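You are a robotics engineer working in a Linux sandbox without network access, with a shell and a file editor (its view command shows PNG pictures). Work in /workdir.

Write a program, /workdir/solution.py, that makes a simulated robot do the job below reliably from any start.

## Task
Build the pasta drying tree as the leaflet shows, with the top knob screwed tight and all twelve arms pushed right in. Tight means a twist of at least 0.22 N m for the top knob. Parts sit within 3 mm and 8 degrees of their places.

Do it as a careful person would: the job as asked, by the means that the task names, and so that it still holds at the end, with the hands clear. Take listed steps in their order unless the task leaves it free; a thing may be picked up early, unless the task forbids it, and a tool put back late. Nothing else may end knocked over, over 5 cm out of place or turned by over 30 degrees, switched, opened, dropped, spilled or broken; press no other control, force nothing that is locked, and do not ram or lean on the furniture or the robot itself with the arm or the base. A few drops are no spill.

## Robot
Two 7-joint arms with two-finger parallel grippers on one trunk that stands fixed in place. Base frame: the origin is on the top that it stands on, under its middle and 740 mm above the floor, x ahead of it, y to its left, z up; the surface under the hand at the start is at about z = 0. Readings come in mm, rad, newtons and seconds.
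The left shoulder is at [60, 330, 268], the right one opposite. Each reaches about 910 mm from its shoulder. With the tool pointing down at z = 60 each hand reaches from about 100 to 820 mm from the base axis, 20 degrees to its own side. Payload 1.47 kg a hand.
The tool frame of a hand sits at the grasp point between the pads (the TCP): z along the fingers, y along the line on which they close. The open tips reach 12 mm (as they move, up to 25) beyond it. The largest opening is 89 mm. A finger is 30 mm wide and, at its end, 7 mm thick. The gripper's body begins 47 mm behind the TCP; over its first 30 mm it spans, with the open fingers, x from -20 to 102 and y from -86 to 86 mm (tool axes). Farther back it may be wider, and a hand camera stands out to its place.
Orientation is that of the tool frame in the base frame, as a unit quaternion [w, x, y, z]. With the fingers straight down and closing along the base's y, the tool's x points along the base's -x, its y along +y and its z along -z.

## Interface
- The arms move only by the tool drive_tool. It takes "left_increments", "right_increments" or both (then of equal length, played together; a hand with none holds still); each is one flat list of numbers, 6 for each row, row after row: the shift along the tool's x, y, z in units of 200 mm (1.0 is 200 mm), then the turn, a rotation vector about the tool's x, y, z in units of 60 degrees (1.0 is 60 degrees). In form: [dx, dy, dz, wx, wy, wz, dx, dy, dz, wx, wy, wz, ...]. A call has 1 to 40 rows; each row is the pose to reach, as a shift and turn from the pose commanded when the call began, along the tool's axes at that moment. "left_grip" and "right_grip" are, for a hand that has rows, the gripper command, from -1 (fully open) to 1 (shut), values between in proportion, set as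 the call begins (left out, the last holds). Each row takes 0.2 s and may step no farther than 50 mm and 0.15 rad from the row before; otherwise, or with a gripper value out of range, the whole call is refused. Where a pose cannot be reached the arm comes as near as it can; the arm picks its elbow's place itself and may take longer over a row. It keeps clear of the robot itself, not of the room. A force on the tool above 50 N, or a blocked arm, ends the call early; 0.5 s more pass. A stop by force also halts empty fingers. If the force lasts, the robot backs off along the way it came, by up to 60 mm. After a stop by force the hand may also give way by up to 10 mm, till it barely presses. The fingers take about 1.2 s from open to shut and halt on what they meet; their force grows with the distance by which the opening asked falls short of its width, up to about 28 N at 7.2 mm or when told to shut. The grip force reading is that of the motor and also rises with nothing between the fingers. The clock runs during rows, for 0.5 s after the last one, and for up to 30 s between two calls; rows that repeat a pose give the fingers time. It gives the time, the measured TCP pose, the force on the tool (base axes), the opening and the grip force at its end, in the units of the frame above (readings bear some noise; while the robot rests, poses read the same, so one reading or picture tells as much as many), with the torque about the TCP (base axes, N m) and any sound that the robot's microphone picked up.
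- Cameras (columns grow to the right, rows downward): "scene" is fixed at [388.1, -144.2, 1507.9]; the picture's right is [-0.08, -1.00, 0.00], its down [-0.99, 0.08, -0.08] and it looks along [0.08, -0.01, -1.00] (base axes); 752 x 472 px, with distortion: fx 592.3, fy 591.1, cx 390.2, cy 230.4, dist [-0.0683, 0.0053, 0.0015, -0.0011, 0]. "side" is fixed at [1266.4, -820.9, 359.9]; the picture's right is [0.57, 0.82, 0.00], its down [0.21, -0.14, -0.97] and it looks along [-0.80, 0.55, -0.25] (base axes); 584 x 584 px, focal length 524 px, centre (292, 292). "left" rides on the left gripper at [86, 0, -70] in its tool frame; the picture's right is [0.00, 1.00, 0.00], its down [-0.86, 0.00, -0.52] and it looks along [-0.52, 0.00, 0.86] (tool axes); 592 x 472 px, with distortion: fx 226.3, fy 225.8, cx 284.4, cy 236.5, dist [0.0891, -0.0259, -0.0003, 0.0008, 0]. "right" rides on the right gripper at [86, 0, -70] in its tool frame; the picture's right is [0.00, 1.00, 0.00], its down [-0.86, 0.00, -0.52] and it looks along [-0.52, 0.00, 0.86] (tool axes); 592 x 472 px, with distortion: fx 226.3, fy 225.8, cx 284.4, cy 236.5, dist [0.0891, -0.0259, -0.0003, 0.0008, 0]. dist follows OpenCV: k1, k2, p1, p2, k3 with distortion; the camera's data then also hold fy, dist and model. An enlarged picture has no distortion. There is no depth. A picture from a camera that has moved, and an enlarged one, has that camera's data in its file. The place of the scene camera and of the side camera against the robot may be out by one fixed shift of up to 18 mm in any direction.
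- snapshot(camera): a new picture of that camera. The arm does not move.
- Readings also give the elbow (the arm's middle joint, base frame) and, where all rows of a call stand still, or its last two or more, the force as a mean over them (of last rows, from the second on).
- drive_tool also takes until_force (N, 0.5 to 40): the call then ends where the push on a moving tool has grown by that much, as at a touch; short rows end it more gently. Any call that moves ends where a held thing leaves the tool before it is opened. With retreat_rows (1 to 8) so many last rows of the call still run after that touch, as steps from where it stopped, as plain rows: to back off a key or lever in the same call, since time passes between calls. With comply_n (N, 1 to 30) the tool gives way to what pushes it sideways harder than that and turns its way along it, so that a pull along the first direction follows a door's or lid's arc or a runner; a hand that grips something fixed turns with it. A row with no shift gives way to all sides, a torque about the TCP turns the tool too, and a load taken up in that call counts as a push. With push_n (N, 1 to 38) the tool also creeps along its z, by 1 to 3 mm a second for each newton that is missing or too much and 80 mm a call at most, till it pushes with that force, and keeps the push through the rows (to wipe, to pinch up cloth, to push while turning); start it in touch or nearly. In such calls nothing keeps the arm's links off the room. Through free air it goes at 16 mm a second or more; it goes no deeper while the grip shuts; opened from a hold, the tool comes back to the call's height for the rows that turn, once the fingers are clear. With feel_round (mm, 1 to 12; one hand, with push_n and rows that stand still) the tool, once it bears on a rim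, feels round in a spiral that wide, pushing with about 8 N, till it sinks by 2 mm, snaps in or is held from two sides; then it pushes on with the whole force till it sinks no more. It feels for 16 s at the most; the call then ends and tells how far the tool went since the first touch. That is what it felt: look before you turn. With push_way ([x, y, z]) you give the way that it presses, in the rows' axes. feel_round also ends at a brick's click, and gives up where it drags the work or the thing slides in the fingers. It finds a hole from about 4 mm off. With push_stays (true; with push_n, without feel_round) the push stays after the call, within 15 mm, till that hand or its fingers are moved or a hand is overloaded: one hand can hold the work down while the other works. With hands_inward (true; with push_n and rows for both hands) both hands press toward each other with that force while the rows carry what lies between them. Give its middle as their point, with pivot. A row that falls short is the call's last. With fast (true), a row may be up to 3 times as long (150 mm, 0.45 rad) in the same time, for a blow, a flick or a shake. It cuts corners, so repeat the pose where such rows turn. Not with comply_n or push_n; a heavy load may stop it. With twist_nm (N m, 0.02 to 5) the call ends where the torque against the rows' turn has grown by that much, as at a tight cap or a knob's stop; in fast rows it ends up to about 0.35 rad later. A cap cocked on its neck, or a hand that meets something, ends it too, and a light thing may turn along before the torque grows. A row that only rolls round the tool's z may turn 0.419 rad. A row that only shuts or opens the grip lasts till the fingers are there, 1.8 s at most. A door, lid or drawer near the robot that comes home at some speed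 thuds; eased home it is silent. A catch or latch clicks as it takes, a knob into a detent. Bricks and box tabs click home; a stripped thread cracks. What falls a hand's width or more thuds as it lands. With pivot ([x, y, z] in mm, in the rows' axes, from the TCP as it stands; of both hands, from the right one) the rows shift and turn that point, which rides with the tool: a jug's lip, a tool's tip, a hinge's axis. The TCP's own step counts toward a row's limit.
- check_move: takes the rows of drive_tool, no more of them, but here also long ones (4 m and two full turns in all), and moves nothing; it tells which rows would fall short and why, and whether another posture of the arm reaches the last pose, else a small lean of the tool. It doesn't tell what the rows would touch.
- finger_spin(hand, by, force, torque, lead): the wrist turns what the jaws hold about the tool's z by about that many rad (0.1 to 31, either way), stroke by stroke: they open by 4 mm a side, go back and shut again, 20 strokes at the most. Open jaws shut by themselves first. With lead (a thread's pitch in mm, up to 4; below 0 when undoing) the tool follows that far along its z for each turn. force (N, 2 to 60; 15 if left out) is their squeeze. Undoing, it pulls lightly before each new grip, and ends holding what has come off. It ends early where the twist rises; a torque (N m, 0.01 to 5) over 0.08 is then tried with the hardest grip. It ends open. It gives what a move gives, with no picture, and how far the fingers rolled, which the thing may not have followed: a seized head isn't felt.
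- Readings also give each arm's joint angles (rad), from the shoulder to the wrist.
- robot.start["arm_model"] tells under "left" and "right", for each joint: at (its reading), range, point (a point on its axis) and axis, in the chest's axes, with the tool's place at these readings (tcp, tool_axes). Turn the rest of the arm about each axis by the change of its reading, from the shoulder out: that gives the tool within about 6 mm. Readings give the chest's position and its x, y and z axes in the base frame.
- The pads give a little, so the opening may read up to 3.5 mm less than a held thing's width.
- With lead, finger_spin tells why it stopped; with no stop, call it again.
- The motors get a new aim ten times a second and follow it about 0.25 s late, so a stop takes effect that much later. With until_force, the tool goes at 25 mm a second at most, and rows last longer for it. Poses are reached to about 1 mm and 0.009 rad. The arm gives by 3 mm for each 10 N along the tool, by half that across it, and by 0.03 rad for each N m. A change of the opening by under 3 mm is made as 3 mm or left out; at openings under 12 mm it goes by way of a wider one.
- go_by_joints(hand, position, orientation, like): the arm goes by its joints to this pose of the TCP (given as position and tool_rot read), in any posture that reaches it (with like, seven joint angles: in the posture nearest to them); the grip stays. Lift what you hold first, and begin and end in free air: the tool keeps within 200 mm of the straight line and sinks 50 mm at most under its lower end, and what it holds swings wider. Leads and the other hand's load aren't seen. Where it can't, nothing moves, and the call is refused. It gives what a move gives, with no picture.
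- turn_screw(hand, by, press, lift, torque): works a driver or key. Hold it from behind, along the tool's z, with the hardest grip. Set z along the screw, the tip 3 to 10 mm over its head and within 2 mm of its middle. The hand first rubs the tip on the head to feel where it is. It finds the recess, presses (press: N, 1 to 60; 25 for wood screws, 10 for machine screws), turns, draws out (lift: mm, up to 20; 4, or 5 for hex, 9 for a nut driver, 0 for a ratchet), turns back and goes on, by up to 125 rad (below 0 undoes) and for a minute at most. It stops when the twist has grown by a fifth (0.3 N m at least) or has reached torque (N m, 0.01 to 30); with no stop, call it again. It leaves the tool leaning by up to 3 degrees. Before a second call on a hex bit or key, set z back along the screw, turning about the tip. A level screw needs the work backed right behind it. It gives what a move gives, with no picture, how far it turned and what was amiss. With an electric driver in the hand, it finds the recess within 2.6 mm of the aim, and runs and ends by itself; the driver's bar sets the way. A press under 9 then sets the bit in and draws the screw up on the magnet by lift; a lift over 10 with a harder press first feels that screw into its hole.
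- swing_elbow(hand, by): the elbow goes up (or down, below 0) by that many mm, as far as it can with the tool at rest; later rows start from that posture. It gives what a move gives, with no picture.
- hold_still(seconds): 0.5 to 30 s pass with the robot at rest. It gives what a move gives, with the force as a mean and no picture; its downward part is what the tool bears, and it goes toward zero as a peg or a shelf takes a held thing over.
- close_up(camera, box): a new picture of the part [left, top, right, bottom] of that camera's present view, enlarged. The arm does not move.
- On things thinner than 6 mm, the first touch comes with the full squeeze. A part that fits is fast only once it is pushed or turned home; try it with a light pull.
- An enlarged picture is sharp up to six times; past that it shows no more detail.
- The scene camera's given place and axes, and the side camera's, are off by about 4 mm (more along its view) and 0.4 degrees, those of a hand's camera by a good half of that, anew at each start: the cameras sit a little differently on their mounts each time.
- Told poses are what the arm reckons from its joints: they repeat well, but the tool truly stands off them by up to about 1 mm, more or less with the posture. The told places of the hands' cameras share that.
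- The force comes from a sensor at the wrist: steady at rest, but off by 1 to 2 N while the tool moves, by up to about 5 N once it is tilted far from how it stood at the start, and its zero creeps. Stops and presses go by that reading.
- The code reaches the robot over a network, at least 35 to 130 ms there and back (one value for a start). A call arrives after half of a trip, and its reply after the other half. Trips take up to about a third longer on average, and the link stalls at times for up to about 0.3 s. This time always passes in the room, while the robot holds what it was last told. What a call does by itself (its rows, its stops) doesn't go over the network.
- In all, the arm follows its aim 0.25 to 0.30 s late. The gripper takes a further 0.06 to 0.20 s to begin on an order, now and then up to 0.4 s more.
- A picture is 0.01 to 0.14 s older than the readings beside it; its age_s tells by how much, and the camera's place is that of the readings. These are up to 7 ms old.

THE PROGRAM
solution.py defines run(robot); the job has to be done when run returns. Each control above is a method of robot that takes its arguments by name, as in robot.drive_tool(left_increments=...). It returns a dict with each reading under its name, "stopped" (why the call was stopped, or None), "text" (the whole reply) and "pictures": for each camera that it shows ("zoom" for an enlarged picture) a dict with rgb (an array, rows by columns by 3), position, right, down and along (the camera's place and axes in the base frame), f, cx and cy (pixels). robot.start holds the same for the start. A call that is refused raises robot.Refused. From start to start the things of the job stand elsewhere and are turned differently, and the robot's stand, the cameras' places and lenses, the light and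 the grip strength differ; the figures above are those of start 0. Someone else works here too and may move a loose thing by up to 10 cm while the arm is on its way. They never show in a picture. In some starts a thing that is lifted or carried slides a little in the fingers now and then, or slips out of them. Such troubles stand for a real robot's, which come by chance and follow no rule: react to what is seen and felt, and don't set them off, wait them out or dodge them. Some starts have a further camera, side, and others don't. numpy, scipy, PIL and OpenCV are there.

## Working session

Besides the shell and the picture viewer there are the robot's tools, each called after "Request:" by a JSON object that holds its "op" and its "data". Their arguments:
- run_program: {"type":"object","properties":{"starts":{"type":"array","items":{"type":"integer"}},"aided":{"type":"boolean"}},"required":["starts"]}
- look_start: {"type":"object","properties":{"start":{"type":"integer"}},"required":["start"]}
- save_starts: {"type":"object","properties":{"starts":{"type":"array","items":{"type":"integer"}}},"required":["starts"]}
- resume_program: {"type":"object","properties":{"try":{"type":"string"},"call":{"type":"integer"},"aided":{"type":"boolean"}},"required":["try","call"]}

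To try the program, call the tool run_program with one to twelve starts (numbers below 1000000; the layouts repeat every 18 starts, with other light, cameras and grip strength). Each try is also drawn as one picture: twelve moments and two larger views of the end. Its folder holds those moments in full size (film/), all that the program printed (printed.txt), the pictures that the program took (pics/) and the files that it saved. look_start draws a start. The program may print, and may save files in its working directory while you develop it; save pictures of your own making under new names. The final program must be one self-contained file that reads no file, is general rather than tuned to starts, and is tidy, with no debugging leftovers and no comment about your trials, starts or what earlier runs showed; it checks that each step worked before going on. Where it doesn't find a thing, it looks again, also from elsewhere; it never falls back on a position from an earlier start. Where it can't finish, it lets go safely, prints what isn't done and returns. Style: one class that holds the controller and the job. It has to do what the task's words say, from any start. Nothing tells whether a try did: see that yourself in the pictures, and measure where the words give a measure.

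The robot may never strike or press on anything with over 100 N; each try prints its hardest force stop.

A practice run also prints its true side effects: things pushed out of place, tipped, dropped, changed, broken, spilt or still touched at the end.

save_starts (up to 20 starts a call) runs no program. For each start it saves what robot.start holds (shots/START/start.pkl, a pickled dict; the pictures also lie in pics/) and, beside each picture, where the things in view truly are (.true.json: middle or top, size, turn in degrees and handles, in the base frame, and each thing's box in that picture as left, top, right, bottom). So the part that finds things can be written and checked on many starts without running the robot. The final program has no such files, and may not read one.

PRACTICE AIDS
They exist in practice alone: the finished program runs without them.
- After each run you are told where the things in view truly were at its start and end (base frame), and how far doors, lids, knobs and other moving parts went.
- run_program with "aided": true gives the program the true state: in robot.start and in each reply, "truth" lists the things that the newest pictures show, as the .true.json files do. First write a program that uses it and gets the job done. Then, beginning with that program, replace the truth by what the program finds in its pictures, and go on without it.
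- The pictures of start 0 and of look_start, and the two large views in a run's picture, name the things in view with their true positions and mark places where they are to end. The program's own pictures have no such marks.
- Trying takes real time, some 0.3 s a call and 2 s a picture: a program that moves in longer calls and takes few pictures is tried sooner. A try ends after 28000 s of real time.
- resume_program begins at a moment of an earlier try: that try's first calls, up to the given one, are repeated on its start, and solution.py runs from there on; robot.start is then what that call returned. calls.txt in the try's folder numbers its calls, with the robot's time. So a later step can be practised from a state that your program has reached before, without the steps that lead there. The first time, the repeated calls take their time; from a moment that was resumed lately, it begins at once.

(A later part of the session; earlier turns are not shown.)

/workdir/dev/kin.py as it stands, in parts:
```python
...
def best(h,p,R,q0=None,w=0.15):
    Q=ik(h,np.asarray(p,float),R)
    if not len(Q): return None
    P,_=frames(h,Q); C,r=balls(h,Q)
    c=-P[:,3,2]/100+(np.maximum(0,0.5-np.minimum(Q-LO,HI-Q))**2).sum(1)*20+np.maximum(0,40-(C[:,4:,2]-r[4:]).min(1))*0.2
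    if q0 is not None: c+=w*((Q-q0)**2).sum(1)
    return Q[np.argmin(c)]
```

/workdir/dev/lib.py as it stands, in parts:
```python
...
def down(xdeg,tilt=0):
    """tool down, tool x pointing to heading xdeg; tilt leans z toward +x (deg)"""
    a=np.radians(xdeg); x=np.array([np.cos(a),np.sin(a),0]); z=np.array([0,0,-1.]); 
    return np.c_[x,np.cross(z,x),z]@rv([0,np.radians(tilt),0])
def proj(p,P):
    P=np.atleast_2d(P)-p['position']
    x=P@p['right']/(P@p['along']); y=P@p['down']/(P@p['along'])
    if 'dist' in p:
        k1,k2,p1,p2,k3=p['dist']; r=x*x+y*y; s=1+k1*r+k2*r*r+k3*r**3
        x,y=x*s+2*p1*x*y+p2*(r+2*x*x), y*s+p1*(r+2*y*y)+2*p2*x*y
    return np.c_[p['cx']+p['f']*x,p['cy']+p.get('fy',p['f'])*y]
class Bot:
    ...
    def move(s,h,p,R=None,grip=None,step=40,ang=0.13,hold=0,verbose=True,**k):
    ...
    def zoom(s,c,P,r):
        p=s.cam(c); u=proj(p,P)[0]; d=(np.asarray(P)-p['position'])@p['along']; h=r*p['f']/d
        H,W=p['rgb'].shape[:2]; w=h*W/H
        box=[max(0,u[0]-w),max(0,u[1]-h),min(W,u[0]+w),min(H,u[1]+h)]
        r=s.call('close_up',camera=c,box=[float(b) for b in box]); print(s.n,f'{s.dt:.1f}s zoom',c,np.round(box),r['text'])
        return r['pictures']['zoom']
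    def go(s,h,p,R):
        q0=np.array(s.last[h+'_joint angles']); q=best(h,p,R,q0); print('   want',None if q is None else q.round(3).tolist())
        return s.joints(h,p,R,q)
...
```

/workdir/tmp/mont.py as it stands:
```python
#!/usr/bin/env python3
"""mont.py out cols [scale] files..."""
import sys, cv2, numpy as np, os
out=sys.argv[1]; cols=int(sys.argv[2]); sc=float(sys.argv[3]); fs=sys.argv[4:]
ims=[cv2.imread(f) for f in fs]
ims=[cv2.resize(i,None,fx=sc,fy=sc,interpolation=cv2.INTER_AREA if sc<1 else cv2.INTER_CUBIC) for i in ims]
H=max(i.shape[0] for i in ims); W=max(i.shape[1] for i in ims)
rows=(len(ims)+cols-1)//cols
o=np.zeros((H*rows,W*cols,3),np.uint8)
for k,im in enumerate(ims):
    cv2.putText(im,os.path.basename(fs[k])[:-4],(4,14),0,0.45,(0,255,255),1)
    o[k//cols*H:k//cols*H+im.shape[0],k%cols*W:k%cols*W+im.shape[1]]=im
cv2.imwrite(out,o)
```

View /workdir/tmp/a.png

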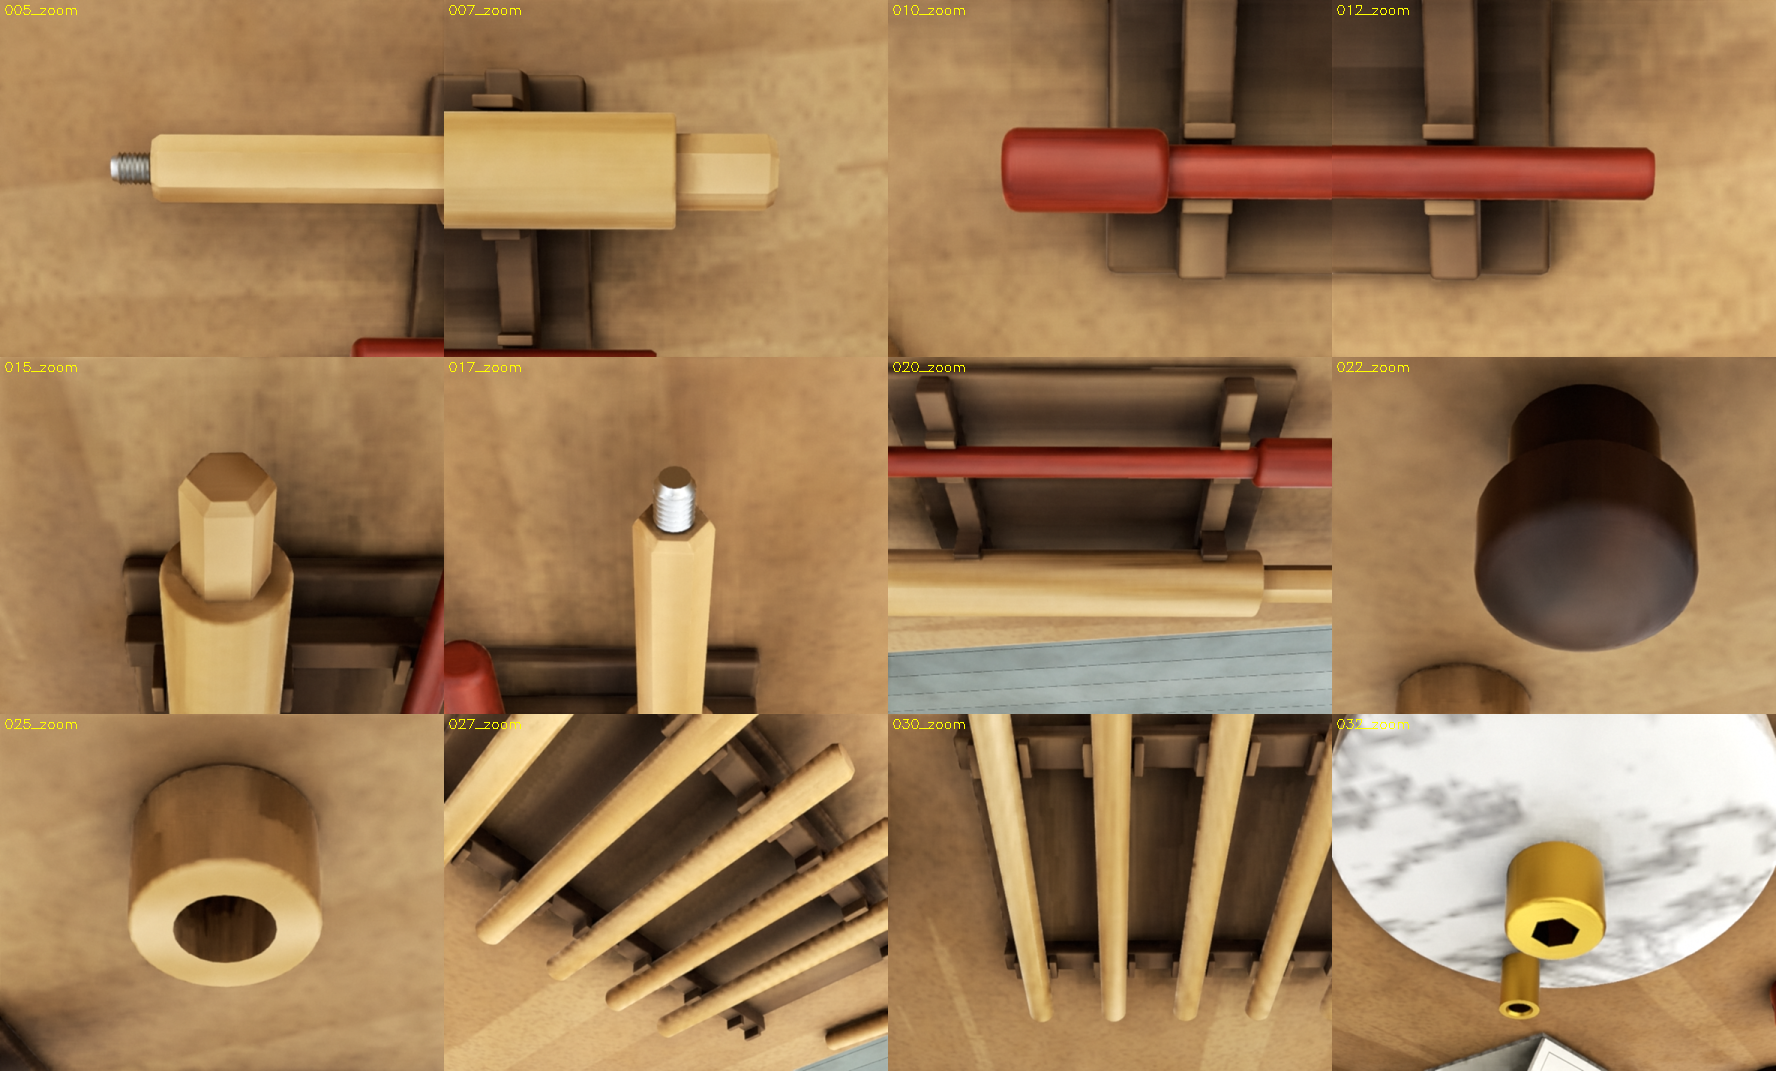

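View /workdir/tmp/b.png

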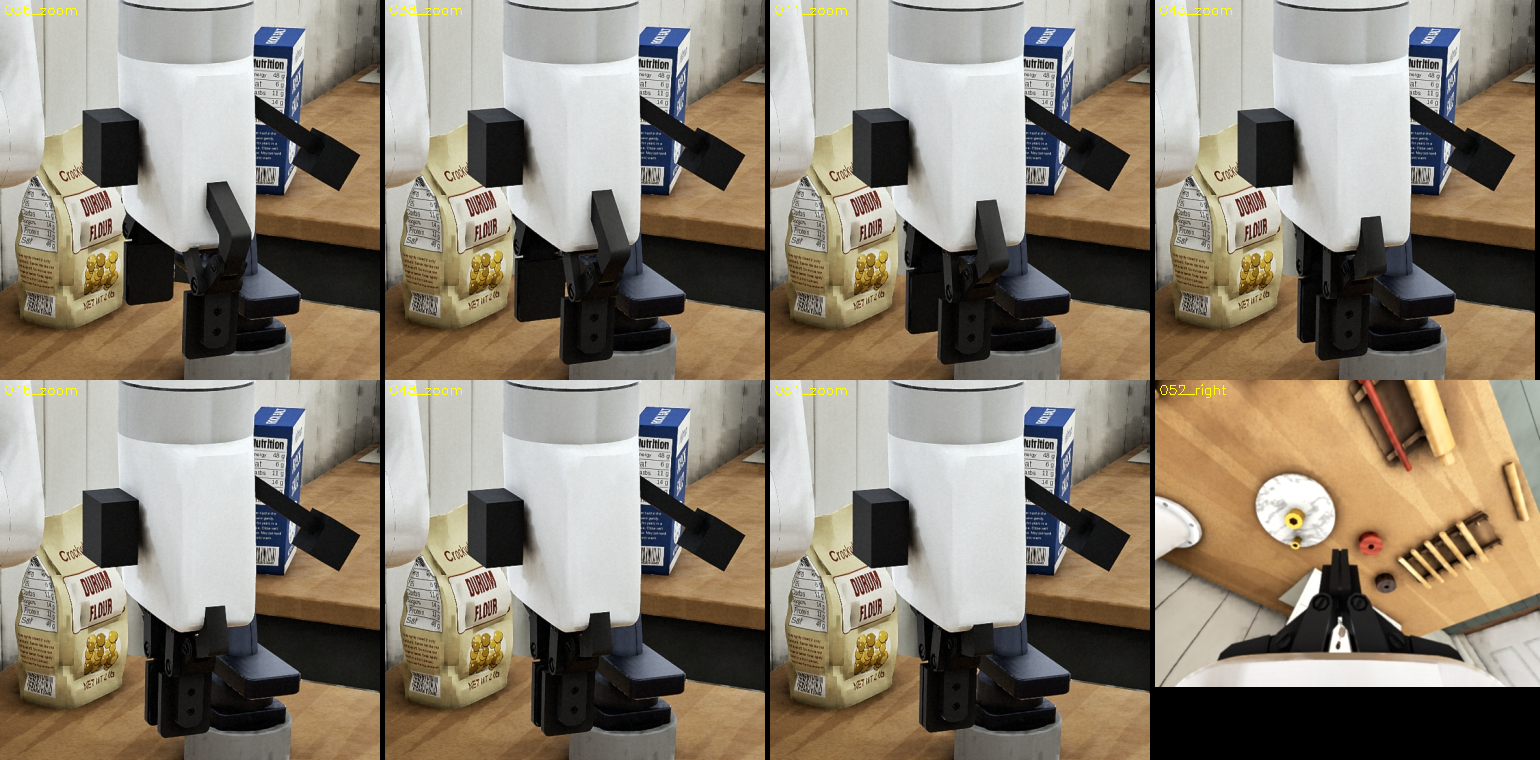

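```bash
cd /workdir; cat > dev/vis.py <<'E'
import numpy as np, cv2, json
from scipy.ndimage import gaussian_filter1d
from scipy.spatial.transform import Rotation as Rot
def unit(v): v=np.asarray(v,float); return v/np.linalg.norm(v,axis=-1,keepdims=True)
def pose(p=(0,0,0),R=None):
    T=np.eye(4); T[:3,3]=p
    if R is not None: T[:3,:3]=R
    return T
def turn(v): return pose(R=Rot.from_rotvec(v).as_matrix())
def nudge(x): return pose(x[:3],Rot.from_rotvec(x[3:6]).as_matrix())
def inv(T): return pose(-T[:3,:3].T@T[:3,3],T[:3,:3].T)
def put(T,P): return np.asarray(P,float)@T[:3,:3].T+T[:3,3]
def load(f):
    p=json.load(open(f[:-4]+'.json')); p={k:(np.array(v) if isinstance(v,list) else v) for k,v in p.items()}
    p['rgb']=cv2.imread(f)[...,::-1].copy(); return view(p)
def view(p):
    p=dict(p); u,_,v=np.linalg.svd(np.c_[p['right'],p['down'],p['along']]); p['T']=pose(p['position'],u@v)
    p['log']=np.log(cv2.GaussianBlur(p['rgb'].astype(np.float32),(0,0),0.7)+25); return p
def pix(p,C):
    z=np.maximum(C[...,2],1.); x=C[...,0]/z; y=C[...,1]/z
    if 'dist' in p:
        k1,k2,p1,p2,k3=p['dist']; r=np.minimum(x*x+y*y,3); s=1+k1*r+k2*r*r+k3*r**3
        x,y=x*s+2*p1*x*y+p2*(r+2*x*x), y*s+p1*(r+2*y*y)+2*p2*x*y
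    return np.stack([p['cx']+p['f']*x,p['cy']+p.get('fy',p['f'])*y],-1)
def ring(r,sides,n=48,phase=0):
    if sides:
        a=np.arange(7)*np.pi/3+phase; V=np.c_[np.cos(a),np.sin(a),0*a]*r/np.cos(np.pi/6); s=np.linspace(.2,.8,n//6)
        D=np.diff(V,axis=0); return (V[:6,None]+D[:,None]*s[:,None]).reshape(-1,3),np.repeat(unit(D),len(s),0)
    a=(np.arange(n)+.5)*2*np.pi/n; return np.c_[np.cos(a),np.sin(a),0*a]*r,np.c_[-np.sin(a),np.cos(a),0*a]
def outline(body,eye):
    """solids: z0,z1,r,fillet,sides ; holes: pose,r,sides. returns points, tangents"""
    P,D=[],[]; Z=np.array([0,0,1.])
    for z0,z1,r,f,sides in body['solids']:
        rho=np.hypot(*eye[:2]); az=np.arctan2(eye[1],eye[0]); zs=np.linspace(z0+f+.5,z1-f-.5,int(np.clip((z1-z0)/3,6,40)))
        if sides:
            a=np.arange(6)*np.pi/3; front=rho*np.cos(az-a-np.pi/6)>r; A=a[front!=np.roll(front,1)]; R=r/np.cos(np.pi/6)
        else: A=az+np.array([1,-1])*np.arccos(r/rho) if rho>r else []; R=r
        for a in A: P.append(np.c_[0*zs+R*np.cos(a),0*zs+R*np.sin(a),zs]); D.append(np.tile(Z,(len(zs),1)))
        for z,s in ((z0+f,-1),(z1-f,1)):
            p,t=ring(r-f,sides,48 if r<25 else 96); p[:,2]=z; out=np.cross(t,Z); n=unit(np.cross(t,eye-p)); n*=np.sign((n*(out+s*Z)).sum(1))[:,None]
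            k=((n*out).sum(1)>-1e-3)&(n[:,2]*s>-1e-3); P.append((p+f*n)[k]); D.append(t[k])
    for T,r,sides in body.get('holes',()):
        p,t=ring(r,sides,36); p=put(T,p)
        if unit(eye-T[:3,3])@T[:3,2]>0.25: P.append(p); D.append(t@T[:3,:3].T)
    P,D=np.vstack(P),np.vstack(D); k=np.ones(len(P),bool); V=eye-P
    for z0,z1,r,f,sides in body['solids']:
        e=.3+.4*f; vz=np.where(np.abs(V[:,2])<1e-6,1e-6,V[:,2]); t=np.sort([(z0+e-P[:,2])/vz,(z1-e-P[:,2])/vz],0)
        t0,t1=np.maximum(t[0],0),np.minimum(t[1],1); s=np.clip(-(P[:,:2]*V[:,:2]).sum(1)/(V[:,:2]**2).sum(1),t0,t1)
        k&=~((t0<t1)&(np.linalg.norm(P[:,:2]+s[:,None]*V[:,:2],axis=1)<r-e))
    return P[k],D[k]
def fit(scene,sigma,search=True,rounds=4,dbg=None):
    """scene(x)-> list of (body, camera-from-body, picture[, keep(C)])"""
    sigma=np.array(sigma,float); n=len(sigma); x=np.zeros(n); rng=np.random.default_rng(0)
    for it in range(rounds+2*search):
        terms=scene(x*sigma); moved=[scene((x+1e-3*e)*sigma) for e in np.eye(n)]; Js,Gs,info=[],[],[]
        wide=search and it<2
        for i,(body,T,p,*keep) in enumerate(terms):
            P,D=outline(body,inv(T)[:3,3]); C=put(T,P); u=pix(p,C); H,W=p['log'].shape[:2]
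            k=(C[:,2]>20)&(u>4).all(1)&(u<[W-5,H-5]).all(1)
            if keep: k&=keep[0](C)
            P,D,u=P[k],D[k],u[k]; t=unit(pix(p,put(T,P+.1*D))-u); N=t[:,::-1]*[1,-1]
            Js.append(np.stack([((pix(p,put(m[i][1],P))-u)*N).sum(1)*1e3 for m in moved],1)); info.append((p,u,t,N,P))
        J=np.vstack(Js); m=len(J)
        if m<8: return x*sigma,0.
        L=int(np.clip(2.5*np.linalg.norm(J,axis=1).max()*(1 if it==0 else .4),10,120)) if wide else 8
        s=np.arange(-L,L+1.)
        for p,u,t,N,P in info:
            if not len(u): continue
            g=0
            for a in (-2,0,2):
                M=((u+a*t)[:,None]+N[:,None]*s[:,None]).astype(np.float32); g=g+cv2.remap(p['log'],M,None,cv2.INTER_LINEAR,borderMode=cv2.BORDER_REPLICATE)/3
            Gs.append(np.linalg.norm(gaussian_filter1d(g,1.,axis=1,order=1,mode='nearest'),axis=2))
        G=np.vstack(Gs); E=G/(G+.05); ar=np.arange(m)
        if wide:
            mu=np.zeros(n); sd=1. if it==0 else .4; C=np.eye(n)*sd*sd
            for blur in (L/16,L/32,1,.7):
                B=gaussian_filter1d(E,max(blur,.7),axis=1); X=np.vstack([mu,rng.multivariate_normal(mu,C,1500)])
                sc=B[ar,np.clip(np.rint(X@J.T)+L,0,2*L).astype(int)].mean(1)-.002*((X+x)**2).sum(1)
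                o=np.argsort(-sc)[:25]; mu=X[o[0]]; C=np.cov(X[o].T).reshape(n,n)*1.5+np.eye(n)*1e-6
            x=x+mu; continue
        w=3 if it<rounds+2*search-2 else 2
        j=np.argmax((G*np.exp(-.5*(s/w)**2))[:,1:-1],1)+1
        for _ in range(2): j=np.clip(j+(G[ar,j+1]>G[ar,j])-(G[ar,j-1]>G[ar,j]).astype(int),1,2*L-1)
        a,b,c=G[ar,j-1],G[ar,j],G[ar,j+1]; d=s[j]+np.clip(.5*(a-c)/np.minimum(a-2*b+c,-1e-9),-.5,.5); q=E[ar,j]*(b>=np.maximum(a,c)); dx=np.zeros(n)
        for _ in range(4):
            r=d-J@dx; wt=q/(1+(r/(.5*w))**2)**2; A=(J.T*wt)@J+np.eye(n)*2; dx=np.linalg.solve(A,(J.T*wt)@d-2*x)
        x=x+dx
    r=d-J@dx; good=(np.abs(r)<1.5)&(q>.2)
    if dbg is not None:
        o=0
        for p,u,t,N,P in info:
            im=p.setdefault('dbg',p['rgb'][...,::-1].copy()); k=slice(o,o+len(u)); o+=len(u); dbg.append((P,r[k],q[k],u,N))
            for uu,g in zip(u,good[k]): cv2.circle(im,(int(round(uu[0])),int(round(uu[1]))),1,(0,255,0) if g else (255,0,255),-1)
    return x*sigma,good.mean()
E
cat > tmp/meas.py <<'E'
import sys; sys.path.insert(0,'dev')
from vis import *
from scipy.optimize import minimize
np.set_printoptions(precision=2,suppress=True,linewidth=200)
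L3=lambda n:load(f'runs/003_start12/pics/{n:03d}_zoom.png'); L4=lambda n:load(f'runs/004_start12/pics/{n:03d}_zoom.png')
def up(z,ph=0): return pose([0,0,z])@turn([0,0,ph])
def foot(d): return dict(solids=[(0,d[0],85,1,0),(d[0],44,d[1],1,0)],holes=[(up(44),d[2],6),(pose([d[3],0,d[4]]),d[5],0),(pose([d[3],0,d[4]]),d[6],0)])
def hub(d,ph=0): return dict(solids=[(0,28,d[0],1,0)],holes=[(up(28),d[1],6)])
def spacer(d): return dict(solids=[(0,20,d[0],.7,0)],holes=[(up(20),d[1],0)])
def knob(d): return dict(solids=[(0,d[0],d[1],.5,0),(d[0],d[2],d[3],d[4],0)])
def post(d): return dict(solids=[(0,d[0],d[1],1.5,6),(d[0],d[2],14,.7,0),(d[2],d[3],d[4],1.2,6),(d[3],275,3.8,1,0)])
def wand(d): return dict(solids=[(0,d[0],d[1],1,0),(d[0],180,8,2,0)])
def lying(c,az,L): 
    a=np.radians(az); u=np.array([np.cos(a),np.sin(a),0]); y=np.array([0,0,1.]); return pose(np.array(c)-u*L/2,np.c_[np.cross(y,u),y,u])
def flat(c,yaw): return pose([c[0],c[1],0])@turn([0,0,np.radians(yaw)])
S=[('foot',foot,[18,20,8.6,62,46,6,10],flat([353,-303],-66),[L3(4),L3(5),L4(32)],0),
 ('cherry',hub,[29,7.5],flat([525,-379],-175),[L3(10),L3(20)],0),
 ('walnut',hub,[29,7.5],flat([584,-522],-7),[L3(15)],0),
 ('spacer',spacer,[16,8.5],flat([402,-65],0),[L4(25)],0),
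 ('knob',knob,[12,12,26,16,3],flat([320,-68],0),[L4(22)],0),
 ('post',post,[23,7.8,192,266,7],lying([551,-92,30],129,275),[L4(n) for n in (5,7,15,17,20)],1),
 ('wand',wand,[149,5],lying([521,-139,21],129,180),[L4(n) for n in (10,12,20)],1)]
cam=np.zeros(6)
def sc(i,d,T):
    return lambda x:[(S[i][1](d),inv(p['T']@nudge(cam))@T@nudge(x),p) for p in S[i][4]]
Ts=[s[3] for s in S]; ds=[np.array(s[2],float) for s in S]
sig=lambda i,k=1:np.array([2,2,1e-3,1e-5,1e-5,.05] if not S[i][5] else [2,2,2,.01,.01,.02])*k
for rnd in range(3):
    for i,s in enumerate(S):
        x,q=fit(sc(i,ds[i],Ts[i]),sig(i),search=rnd==0); Ts[i]=Ts[i]@nudge(x)
        def cost(d):
            dbg=[]; x,q=fit(sc(i,d,Ts[i]),sig(i),search=False,rounds=2,dbg=dbg); r=np.concatenate([b[1] for b in dbg]); w=np.concatenate([b[2] for b in dbg]); return -np.mean(w/(1+(r/1.2)**2))
        for k in range(len(ds[i])):
            vs=ds[i][k]+np.linspace(-1,1,9)*(2 if rnd==0 else .6); cs=[cost(np.r_[ds[i][:k],v,ds[i][k+1:]]) for v in vs]; ds[i][k]=vs[np.argmin(cs)]
        print(s[0],ds[i],Ts[i][:3,3],np.degrees(np.arctan2(Ts[i][1,0],Ts[i][0,0])).round(1),round(q,2))
    def allsc(x): return [(S[i][1](ds[i]),inv(p['T']@nudge(cam+x[:6]))@Ts[i]@nudge(x[6+6*i:12+6*i]),p) for i in range(len(S)) for p in S[i][4]]
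    x,q=fit(allsc,np.r_[2,2,2,.004,.004,.004,np.concatenate([sig(i) for i in range(len(S))])],search=False,rounds=6); cam+=x[:6]; print('cam',cam[:3],np.degrees(cam[3:]),q)
    Ts=[T@nudge(x[6+6*i:12+6*i]) for i,T in enumerate(Ts)]
for s in S:
    for p in s[4]: p.pop('dbg',None)
k=0
for i,s in enumerate(S):
    fit(sc(i,ds[i],Ts[i]),sig(i),search=False,dbg=[])
    for p in s[4]: cv2.imwrite(f'tmp/f{k:02d}.png',p['dbg']); k+=1
E
time python3 tmp/meas.py; python3 tmp/mont.py tmp/a.png 4 0.75 tmp/f0?.png tmp/f1[0-3].png
```

```text
foot [17.5 18.5  8.1 63.5 45.5  6.  10.5] [ 351.09 -303.06   -0.  ] -62.9 0.39
cherry [28.5  6. ] [ 523.44 -378.79    0.  ] -175.3 0.44
walnut [28.5  7. ] [ 582.85 -522.07   -0.  ] -7.1 0.47
spacer [16.   8.5] [400.39 -65.05  -0.  ] 0.0 0.73
knob [11.5 12.5 26.5 17.5  5. ] [314.83 -67.58  -0.  ] -0.0 0.31
post [ 25.    6.8 190.  265.    7. ] [ 637.16 -198.75   30.57] -141.3 0.52
wand [149.   5.] [ 576.64 -208.28   18.98] -141.3 0.7
cam [ 0.59 -0.45  1.19] [-0.08 -0.17 -0.12] 0.6320431161195492
foot [17.35 18.65  7.8  63.2  45.35  6.   10.35] [ 351.35 -302.78   -0.  ] -63.5 0.5
cherry [28.5  6. ] [ 523.25 -378.85    0.  ] -175.4 0.62
walnut [28.5  7. ] [ 582.67 -522.05    0.  ] -7.1 1.0
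spacer [15.7   8.35] [400.26 -65.14  -0.  ] 0.0 0.64
knob [12.1  12.8  27.1  17.65  5.6 ] [315.64 -67.13   0.  ] -0.0 0.44
post [ 25.     6.65 190.3  264.85   7.  ] [ 636.81 -198.64   31.19] -141.3 0.68
wand [148.55   5.  ] [ 576.59 -208.63   20.06] -141.3 0.71
cam [ 0.7  -0.42  1.33] [-0.05 -0.19 -0.13] 0.6768926274121722
foot [16.75 18.65  7.8  63.2  45.35  6.   10.35] [ 351.22 -302.9    -0.  ] -63.5 0.53
cherry [28.5  6. ] [ 523.22 -378.81    0.  ] -175.5 0.61
walnut [28.5  7. ] [ 582.64 -522.01    0.  ] -7.0 1.0
spacer [15.7   8.35] [400.46 -65.    -0.  ] 0.0 0.88
knob [12.25 12.65 27.4  17.65  5.6 ] [315.88 -66.87   0.  ] -0.0 0.64
post [ 25.     6.65 190.3  264.85   7.  ] [ 636.87 -198.59   31.24] -141.3 0.71
wand [148.7   5. ] [ 576.62 -208.6    19.92] -141.3 0.74
cam [ 0.1  -0.6   1.26] [-0.09 -0.02 -0.06] 0.7014778325123153
real	0m14.147s
user	0m15.761s
sys	0m0.374s
```

View /workdir/tmp/a.png

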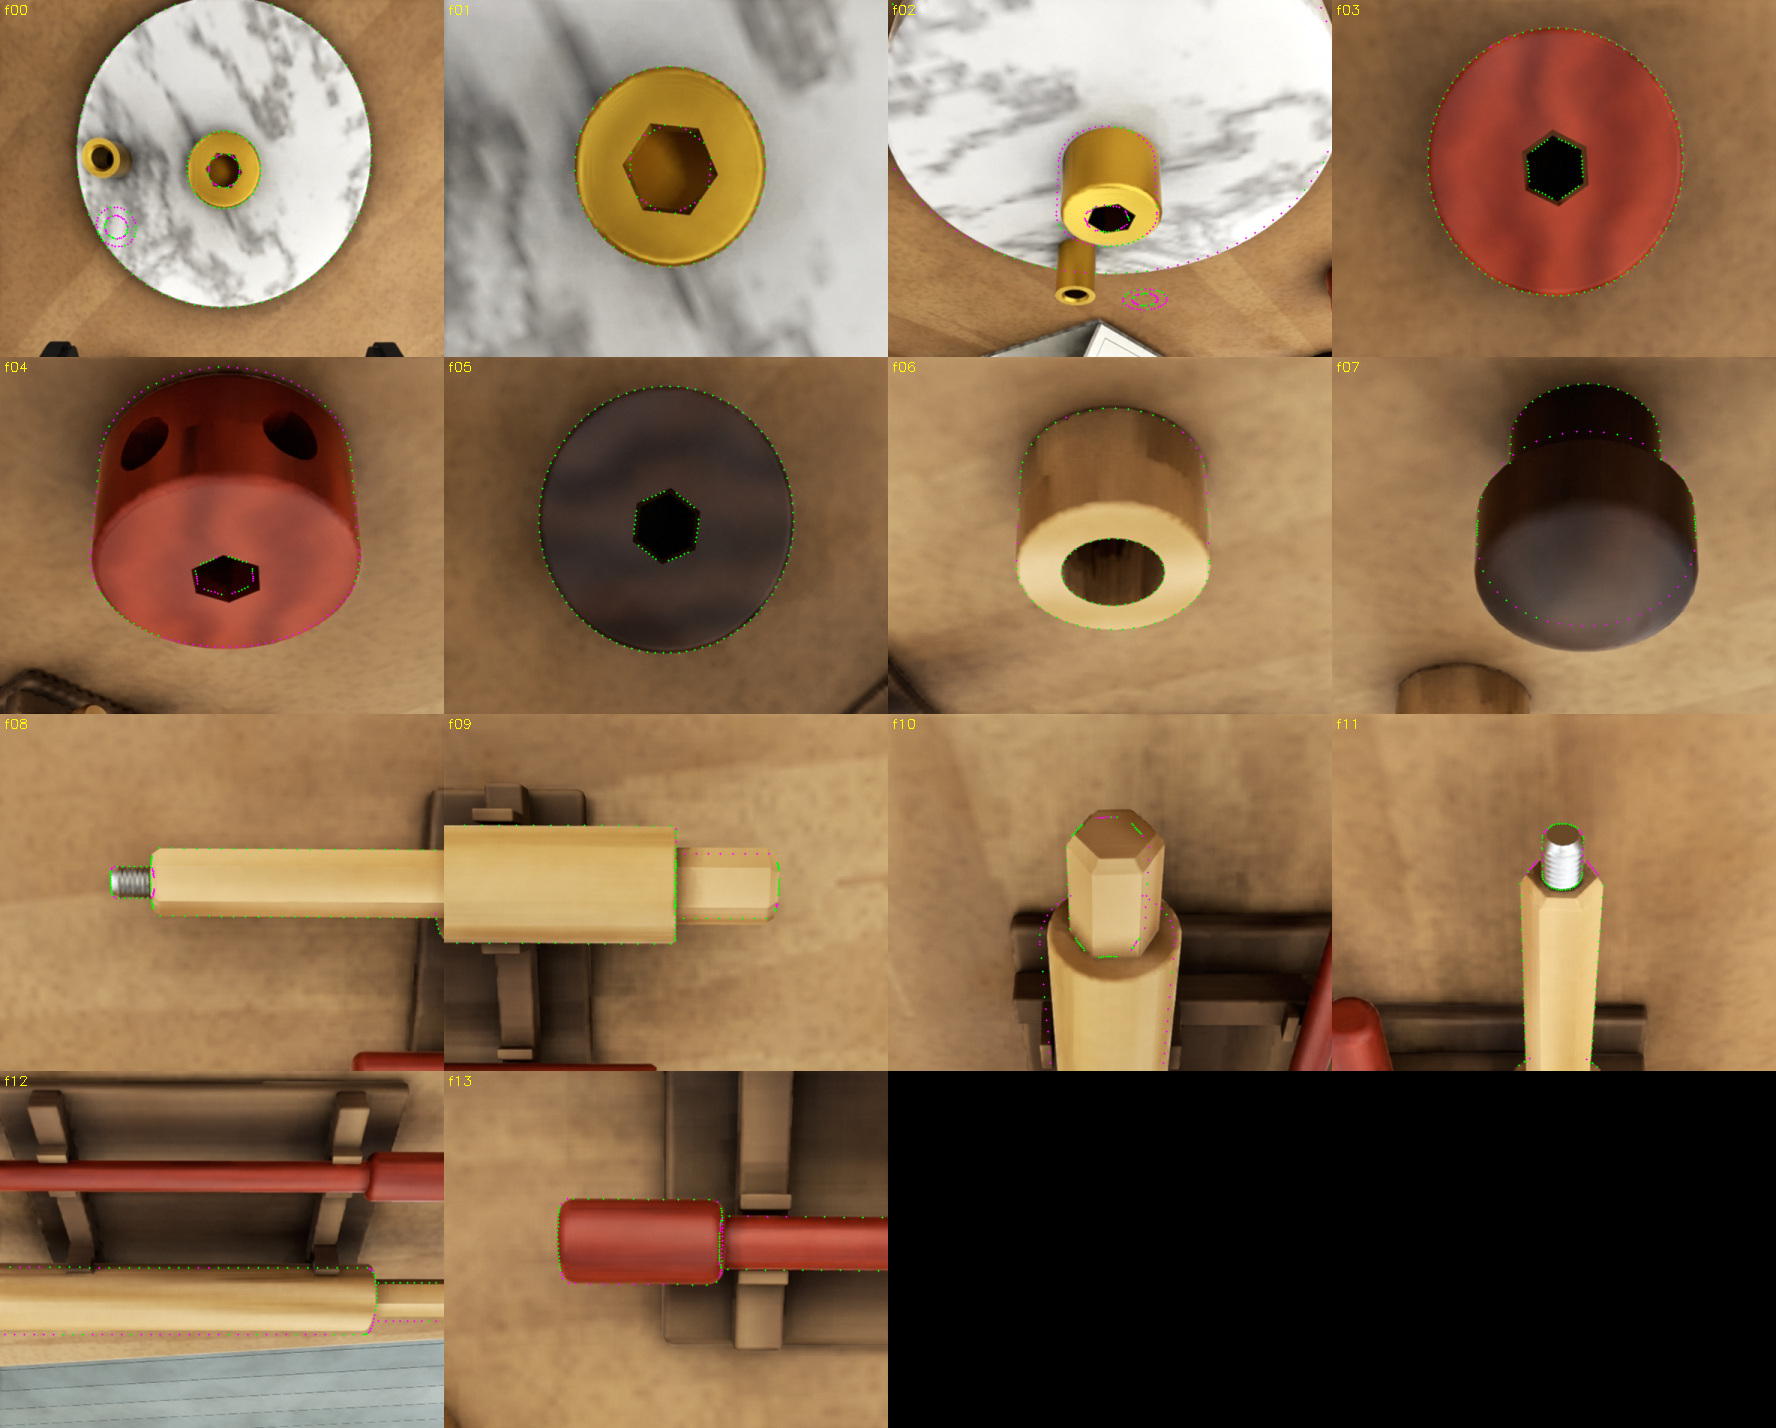

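```bash
cd /workdir; cat > dev/parts.py <<'E'
from vis import *
def up(z,ph=0): return pose([0,0,z])@turn([0,0,ph])
FOOT=dict(solids=[(0,18,85,1,0),(18,44,18.8,1,0)],holes=[(up(44),8.4,6),(pose([62,0,46]),5.6,0)])
HUB=dict(solids=[(0,28,28.6,1,0)],holes=[(up(28),7.1,6)])
SPACER=dict(solids=[(0,20,15.8,.7,0)],holes=[(up(20),8.4,0)])
KNOB=dict(solids=[(0,13,12.7,.5,0),(13,30,17.6,5,0)])
POST=dict(solids=[(0,25,7.8,1.5,6),(25,190.5,14,.7,0),(190.5,265,7,1.2,6),(265,275,3.8,1,0)])
WAND=dict(solids=[(0,149,5,1,0),(149,180,8,2,0)])
ARM=dict(solids=[(0,150,6,1,0)])
def lying(c,az,L): 
    a=np.radians(az); u=np.array([np.cos(a),np.sin(a),0]); y=np.array([0,0,1.]); return pose(np.array(c)-u*L/2,np.c_[np.cross(y,u),y,u])
def flat(c,yaw): return pose([c[0],c[1],c[2] if len(c)>2 else 0])@turn([0,0,np.radians(yaw)])
def rodgrip(s,lift,phi):
    f=np.radians(phi); z=np.array([0,-np.cos(f),-np.sin(f)]); x=np.array([0,np.sin(f),-np.cos(f)]); return pose([0,lift,s],np.c_[x,np.cross(z,x),z])
def yawof(T): return np.degrees(np.arctan2(T[1,0],T[0,0]))
E
cat >> dev/lib.py <<'E'
    def T(s,h): return pose(*s.pose(h))
    def mv(s,h,T,**k): return s.move(h,T[:3,3],T[:3,:3],**k)
    def gt(s,h,T): return s.go(h,T[:3,3],T[:3,:3])
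    def grip(s,h,w,hold=0): 
        return s.move(h,s.cmd[h][0],grip=1. if w<=0 else 1-w/44.6,hold=hold)
    def shift(s,h,d,**k): return s.move(h,s.cmd[h][0]+np.array(d,float),**k)
    def see(s,h,body,T,sig,P=None,r=40,search=True,p=None,name=None):
        p=p or view(s.zoom(h,T[:3,3] if P is None else put(T,P),r))
        x,q=fit(lambda x:[(body,inv(p['T'])@T@nudge(x),p)],sig,search=search,dbg=[])
        cv2.imwrite(f'fit{s.n:03d}.png',p['dbg']); print('   fit',np.round(x[:3],2),np.round(np.degrees(x[3:]),2),round(q,2))
        return T@nudge(x),p
from parts import *
np.set_printoptions(precision=2,suppress=True,linewidth=200)
E
cat > solution.py <<'E'
import sys; sys.path.insert(0,'/workdir/dev')
from lib import *
def run(robot):
    b=Bot(robot); h='right'
    b.go('left',[300,300,300],down(0))
    Tp=lying([550.3,-91.7,30.5],128.7,275); F=flat([352,-303],-96)
    G=rodgrip(120,8,30)
    b.gt(h,pose([0,0,100])@Tp@G); b.grip(h,45)
    b.mv(h,pose([0,0,30])@Tp@G)
    Tp,_=b.see(h,POST,Tp,[2,1,2,.01,.02,.001],[0,0,50],55)
    b.mv(h,Tp@G,step=10); b.grip(h,0,3); b.shift(h,[0,0,120])
    Tp,_=b.see(h,POST,b.T(h)@inv(G),[1,2,2,.03,.01,.001],[0,0,50],55); H=inv(b.T(h))@Tp
    c=[]
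    for k in range(6):
        T=F@up(19+45,k*np.pi/3)@inv(H); q=best(h,T[:3,3],T[:3,:3]); print(k,T[:3,2],q)
        c.append(-T[:3,2]@[1,0.3,0] if q is not None else 9)
    k=int(np.argmin(c)); goal=F@up(19,k*np.pi/3)
    b.shift(h,[0,0,100])
    b.gt(h,pose([0,0,120])@goal@inv(H)); b.mv(h,pose([0,0,45])@goal@inv(H))
    Tp,p=b.see(h,POST,b.T(h)@H,[1,1,1,.01,.01,.001],[0,0,0],50); H=inv(b.T(h))@Tp
    F,_=b.see(h,FOOT,F,[2,2,.001,1e-5,1e-5,.02],p=p); goal=F@up(19,k*np.pi/3)
    b.mv(h,pose([0,0,29])@goal@inv(H),step=10)
    for i in range(16):
        r=b.shift(h,[0,0,-2.5],hold=1)
        if r[h+'_force'][2]>32 or r['stopped']: break
    b.zoom(h,put(F,[0,0,44]),40)
    b.zoom('side',put(F,[0,0,150]),170)
    b.grip(h,60); b.mv(h,b.T(h)@pose([0,0,-100]))
    b.zoom('side',put(F,[0,0,150]),170)
    print(b.last.get('truth'))
    pickle.dump(dict(F=F),open('/workdir/tmp/state.pkl','wb'))
E
```

```text
(no output)
```

Request:
{"op": "run_program", "data": {"starts": [12], "aided": true}}

```text
start 12: the program crashed; ended at 14 s after 11 calls; force stops 0; side effects: pt post is still touched; picture: runs/005_start12/film.png
truly, at the start (base frame, mm): marble foot middle [353.0, -303.0, 22.0], turned -66.0 degrees; beech post middle [551.0, -92.0, 30.0], turned 39.0 degrees; noodle wand middle [521.0, -139.0, 21.0], turned 39.0 degrees; beech spacer middle [402.0, -65.0, 10.0], turned -24.0 degrees; cherry hub middle [525.0, -379.0, 14.0], turned -145.0 degrees; drying arm middle [805.0, -262.0, 6.0], turned 131.0 degrees; drying arm middle [760.0, -372.0, 22.0], turned 134.0 degrees; drying arm middle [733.0, -398.0, 22.0], turned 134.0 degrees; drying arm middle [707.0, -423.0, 22.0], turned 134.0 degrees; drying arm middle [682.0, -448.0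, 22.0], turned 134.0 degrees; drying arm middle [656.0, -473.0, 22.0], turned 134.0 degrees; walnut hub middle [584.0, -522.0, 14.0], turned -37.0 degrees; drying arm middle [259.0, 68.0, 22.0], turned 135.0 degrees; drying arm middle [233.0, 43.0, 22.0], turned 135.0 degrees; drying arm middle [207.0, 17.0, 22.0], turned 135.0 degrees; drying arm middle [181.0, -8.0, 22.0], turned 135.0 degrees
truly, at the end (base frame, mm): marble foot middle [353.0, -303.0, 22.0], turned -66.0 degrees; beech post middle [550.0, -92.0, 251.0], turned 48.0 degrees; noodle wand middle [519.0, -140.0, 21.0], turned 38.0 degrees; beech spacer middle [402.0, -65.0, 10.0], turned -24.0 degrees; cherry hub middle [525.0, -379.0, 14.0], turned -145.0 degrees; drying arm middle [805.0, -262.0, 6.0], turned 131.0 degrees; drying arm middle [760.0, -372.0, 22.0], turned 134.0 degrees; drying arm middle [733.0, -398.0, 22.0], turned 134.0 degrees; drying arm middle [707.0, -423.0, 22.0], turned 134.0 degrees; drying arm middle [682.0, -448.0, 22.0], turned 134.0 degrees; drying arm middle [656.0, -473.0, 22.0], turned 134.0 degrees; walnut hub middle [584.0, -522.0, 14.0], turned -37.0 degrees; drying arm middle [259.0, 68.0, 22.0], turned 135.0 degrees; drying arm middle [233.0, 43.0, 22.0], turned 135.0 degrees; drying arm middle [207.0, 17.0, 22.0], turned 135.0 degrees; drying arm middle [181.0, -8.0, 22.0], turned 135.0 degrees
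-105.9, 40.8] aim [ 561.3 -105.1   40.5] F [0.1, -0.4, -0.6] T [0.01, -0.02, 0.02] op 45.3 0.0 q [0.227, 0.576, 0.398, 1.915, -1.0, 0.916, 2.187] None []
7 1.9s t=11.2 right [561.9, -106.0, 40.9] aim [ 561.3 -105.1   40.5] F [0.3, -0.1, -0.3] T [-0.01, 0.01, 0.02] op 27.9 27.9 q [0.225, 0.576, 0.398, 1.915, -1.0, 0.916, 2.187] None []
8 1.8s t=12.5 right [561.9, -105.6, 162.1] aim [ 561.3 -105.1  160.5] F [-0.4, 0.1, -1.7] T [-0.06, -0.08, 0.01] op 27.9 28.1 q [0.183, 0.347, 0.468, 1.885, -0.787, 1.07, 1.958] None []
9 0.7s zoom right [144.  57. 425. 281.] 2.17 times; it has an f, cx and cy of its own
   fit [ 0.63 -1.02  1.43] [-0.34  0.   -0.  ] 0.94
0 [-0.86  0.09 -0.51] [ 0.01  0.37 -0.01  1.86  0.1   1.95  0.09]
1 [-0.51 -0.7  -0.51] [ 0.57  0.24 -0.1   2.07 -0.4   1.8  -0.37]
2 [ 0.35 -0.79 -0.51] [ 1.11 -0.31 -0.29  2.7  -0.98  1.48 -0.63]
3 [ 0.86 -0.09 -0.51] [-0.02 -1.02  1.05  3.1   2.64 -0.12  1.6 ]
4 [ 0.51  0.7  -0.51] [-2.14  0.42  1.29  2.7  -2.24 -0.81 -2.57]
5 [-0.35  0.79 -0.51] [-0.33  0.08 -0.11  2.28  0.61  1.67  0.47]
10 1.1s t=13.8 right [561.4, -105.7, 260.8] aim [ 561.3 -105.1  260.5] F [-0.3, -0.6, -1.9] T [0.02, -0.07, 0.04] op 27.9 28.4 q [0.183, 0.234, 0.487, 1.754, -0.665, 1.25, 1.792] None []
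   want [0.181, -1.023, 0.519, 2.923, 2.57, -0.401, 1.214]
Traceback (most recent call last):
  File "solution.py", line 19, in run
    b.gt(h,pose([0,0,120])@goal@inv(H)); b.mv(h,pose([0,0,45])@goal@inv(H))
    ~~~~^^^^^^^^^^^^^^^^^^^^^^^^^^^^^^^
  File "/workdir/dev/lib.py", line 84, in gt
    def gt(s,h,T): return s.go(h,T[:3,3],T[:3,:3])
                          ~~~~^^^^^^^^^^^^^^^^^^^^
  File "/workdir/dev/lib.py", line 77, in go
    return s.joints(h,p,R,q)
           ~~~~~~~~^^^^^^^^^
  File "/workdir/dev/lib.py", line 60, in joints
    r=s.call('go_by_joints',hand=h,position=[float(v) for v in p],orientation=[float(v) for v in R2q(R)],**k)
  File "/workdir/dev/lib.py", line 26, in call
    t=time.time(); r=getattr(s.r,name)(**k); s.n+=1
                     ~~~~~~~~~~~~~~~~~^^^^^
Refused: it found no way there; nothing moved
```

```bash
cd /workdir; sed -i 's/k=int(np.argmin(c));/k=1;/' solution.py; sed -i 's/T\[:3,2\],q)/T[:3,2],q) if 0 else 0/' solution.py
cat > tmp/p.sh <<'E'
#!/bin/bash
# p.sh run from to : compact print
d=$(ls -d /workdir/runs/* | tail -1); [ -n "$1" ] && d=$(ls -d /workdir/runs/$1*)
grep -v -e ' zoom ' -e '^   want' $d/printed.txt | sed -e 's/ q \[[^]]*\]//' -e 's/ None \[\]//' -e 's/^\([0-9]*\) [0-9.]*s /\1 /' | cut -c1-${W:-330} | sed -n "${2:-1},${3:-500}p"
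E
chmod +x tmp/p.sh
```

```text
(no output)
```

Request:
{"op": "run_program", "data": {"starts": [12], "aided": true}}

```text
start 12: the program ran to its end; ended at 41 s after 35 calls; force stops 0; side effects: none; picture: runs/006_start12/film.png
truly, at the start (base frame, mm): marble foot middle [353.0, -303.0, 22.0], turned -66.0 degrees; beech post middle [551.0, -92.0, 30.0], turned 39.0 degrees; noodle wand middle [521.0, -139.0, 21.0], turned 39.0 degrees; beech spacer middle [402.0, -65.0, 10.0], turned -24.0 degrees; cherry hub middle [525.0, -379.0, 14.0], turned -145.0 degrees; drying arm middle [805.0, -262.0, 6.0], turned 131.0 degrees; drying arm middle [760.0, -372.0, 22.0], turned 134.0 degrees; drying arm middle [733.0, -398.0, 22.0], turned 134.0 degrees; drying arm middle [707.0, -423.0, 22.0], turned 134.0 degrees; drying arm middle [682.0, -448.0, 22.0], turned 134.0 degrees; drying arm middle [656.0, -473.0, 22.0], turned 134.0 degrees; walnut hub middle [584.0, -522.0, 14.0], turned -37.0 degrees; drying arm middle [259.0, 68.0, 22.0], turned 135.0 degrees; drying arm middle [233.0, 43.0, 22.0], turned 135.0 degrees; drying arm middle [207.0, 17.0, 22.0], turned 135.0 degrees; drying arm middle [181.0, -8.0, 22.0], turned 135.0 degrees
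truly, at the end (base frame, mm): marble foot middle [353.0, -303.0, 22.0], turned -66.0 degrees; beech post middle [353.0, -302.0, 157.0], turned -126.0 degrees; noodle wand middle [521.0, -139.0, 21.0], turned 39.0 degrees; beech spacer middle [402.0, -65.0, 10.0], turned -24.0 degrees; cherry hub middle [525.0, -379.0, 14.0], turned -145.0 degrees; drying arm middle [805.0, -262.0, 6.0], turned 131.0 degrees; drying arm middle [760.0, -372.0, 22.0], turned 134.0 degrees; drying arm middle [733.0, -398.0, 22.0], turned 134.0 degrees; drying arm middle [707.0, -423.0, 22.0], turned 134.0 degrees; drying arm middle [682.0, -448.0, 22.0], turned 134.0 degrees; drying arm middle [656.0, -473.0, 22.0], turned 134.0 degrees; walnut hub middle [584.0, -522.0, 14.0], turned -37.0 degrees; drying arm middle [259.0, 68.0, 22.0], turned 135.0 degrees; drying arm middle [233.0, 43.0, 22.0], turned 135.0 degrees; drying arm middle [207.0, 17.0, 22.0], turned 135.0 degrees; drying arm middle [181.0, -8.0, 22.0], turned 135.0 degrees
] None []
34 0.9s t=40.6 right [410.1, -222.0, 184.4] aim [ 409.5 -222.   185.1] F [-0.8, -1.4, -1.1] T [-0.01, 0.02, -0.05] op 59.7 0.0 q [0.122, 0.559, 0.538, 1.669, -0.51, 2.047, -0.175] None []
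35 1.0s zoom side [203. 156. 363. 315.] 3.66 times; it has an f, cx and cy of its own
[{'name': 'marble foot', 'centre': [353.0, -303.0, 22.0], 'size': [170.0, 170.0, 44.0], 'yaw': -66.0, 'tilt': 0, 'foot_top_z': [0.0, 44.0]}, {'name': 'beech post', 'centre': [353.0, -302.0, 157.0], 'size': [28.0, 28.0, 275.0], 'yaw': -126.0, 'tilt': 0, 'foot_top_z': [19.0, 294.0]}, {'name': 'noodle wand', 'centre': [521.0, -139.0, 21.0], 'size': [16.0, 16.0, 180.0], 'yaw': 39.0, 'tilt': 90, 'foot_top_z': [12.0, 30.0]}, {'name': 'beech spacer', 'centre': [402.0, -65.0, 10.0], 'size': [32.0, 30.0, 20.0], 'yaw': -24.0, 'tilt': 0, 'foot_top_z': [0.0, 20.0]}, {'name': 'cherry hub', 'centre': [525.0, -379.0, 14.0], 'size': [57.0, 58.0, 28.0], 'yaw': -145.0, 'tilt': 0, 'foot_top_z': [0.0, 28.0]}, {'name': 'drying arm', 'centre': [805.0, -262.0, 6.0], 'size': [150.0, 12.0, 12.0], 'yaw': 131.0, 'tilt': 0, 'foot_top_z': [0.0, 12.0]}, {'name': 'drying arm', 'centre': [760.0, -372.0, 22.0], 'size': [150.0, 12.0, 12.0], 'yaw': 134.0, 'tilt': 5, 'foot_top_z': [15.0, 29.0]}, {'name': 'drying arm', 'centre': [733.0, -398.0, 22.0], 'size': [150.0, 12.0, 12.0], 'yaw': 134.0, 'tilt': 5, 'foot_top_z': [15.0, 29.0]}, {'name': 'drying arm', 'centre': [707.0, -423.0, 22.0], 'size': [150.0, 12.0, 12.0], 'yaw': 134.0, 'tilt': 5, 'foot_top_z': [15.0, 29.0]}, {'name': 'drying arm', 'centre': [682.0, -448.0, 22.0], 'size': [150.0, 12.0, 12.0], 'yaw': 134.0, 'tilt': 5, 'foot_top_z': [15.0, 29.0]}, {'name': 'drying arm', 'centre': [656.0, -473.0, 22.0], 'size': [150.0, 12.0, 12.0], 'yaw': 134.0, 'tilt': 5, 'foot_top_z': [15.0, 29.0]}, {'name': 'walnut hub', 'centre': [584.0, -522.0, 14.0], 'size': [58.0, 57.0, 28.0], 'yaw': -37.0, 'tilt': 0, 'foot_top_z': [0.0, 28.0]}, {'name': 'drying arm', 'centre': [259.0, 68.0,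 22.0], 'size': [150.0, 12.0, 12.0], 'yaw': 135.0, 'tilt': 5, 'foot_top_z': [15.0, 29.0]}, {'name': 'drying arm', 'centre': [233.0, 43.0, 22.0], 'size': [150.0, 12.0, 12.0], 'yaw': 135.0, 'tilt': 5, 'foot_top_z': [15.0, 29.0]}, {'name': 'drying arm', 'centre': [207.0, 17.0, 22.0], 'size': [150.0, 12.0, 12.0], 'yaw': 135.0, 'tilt': 5, 'foot_top_z': [15.0, 29.0]}, {'name': 'drying arm', 'centre': [181.0, -8.0, 22.0], 'size': [150.0, 12.0, 12.0], 'yaw': 135.0, 'tilt': 5, 'foot_top_z': [15.0, 29.0]}]
```

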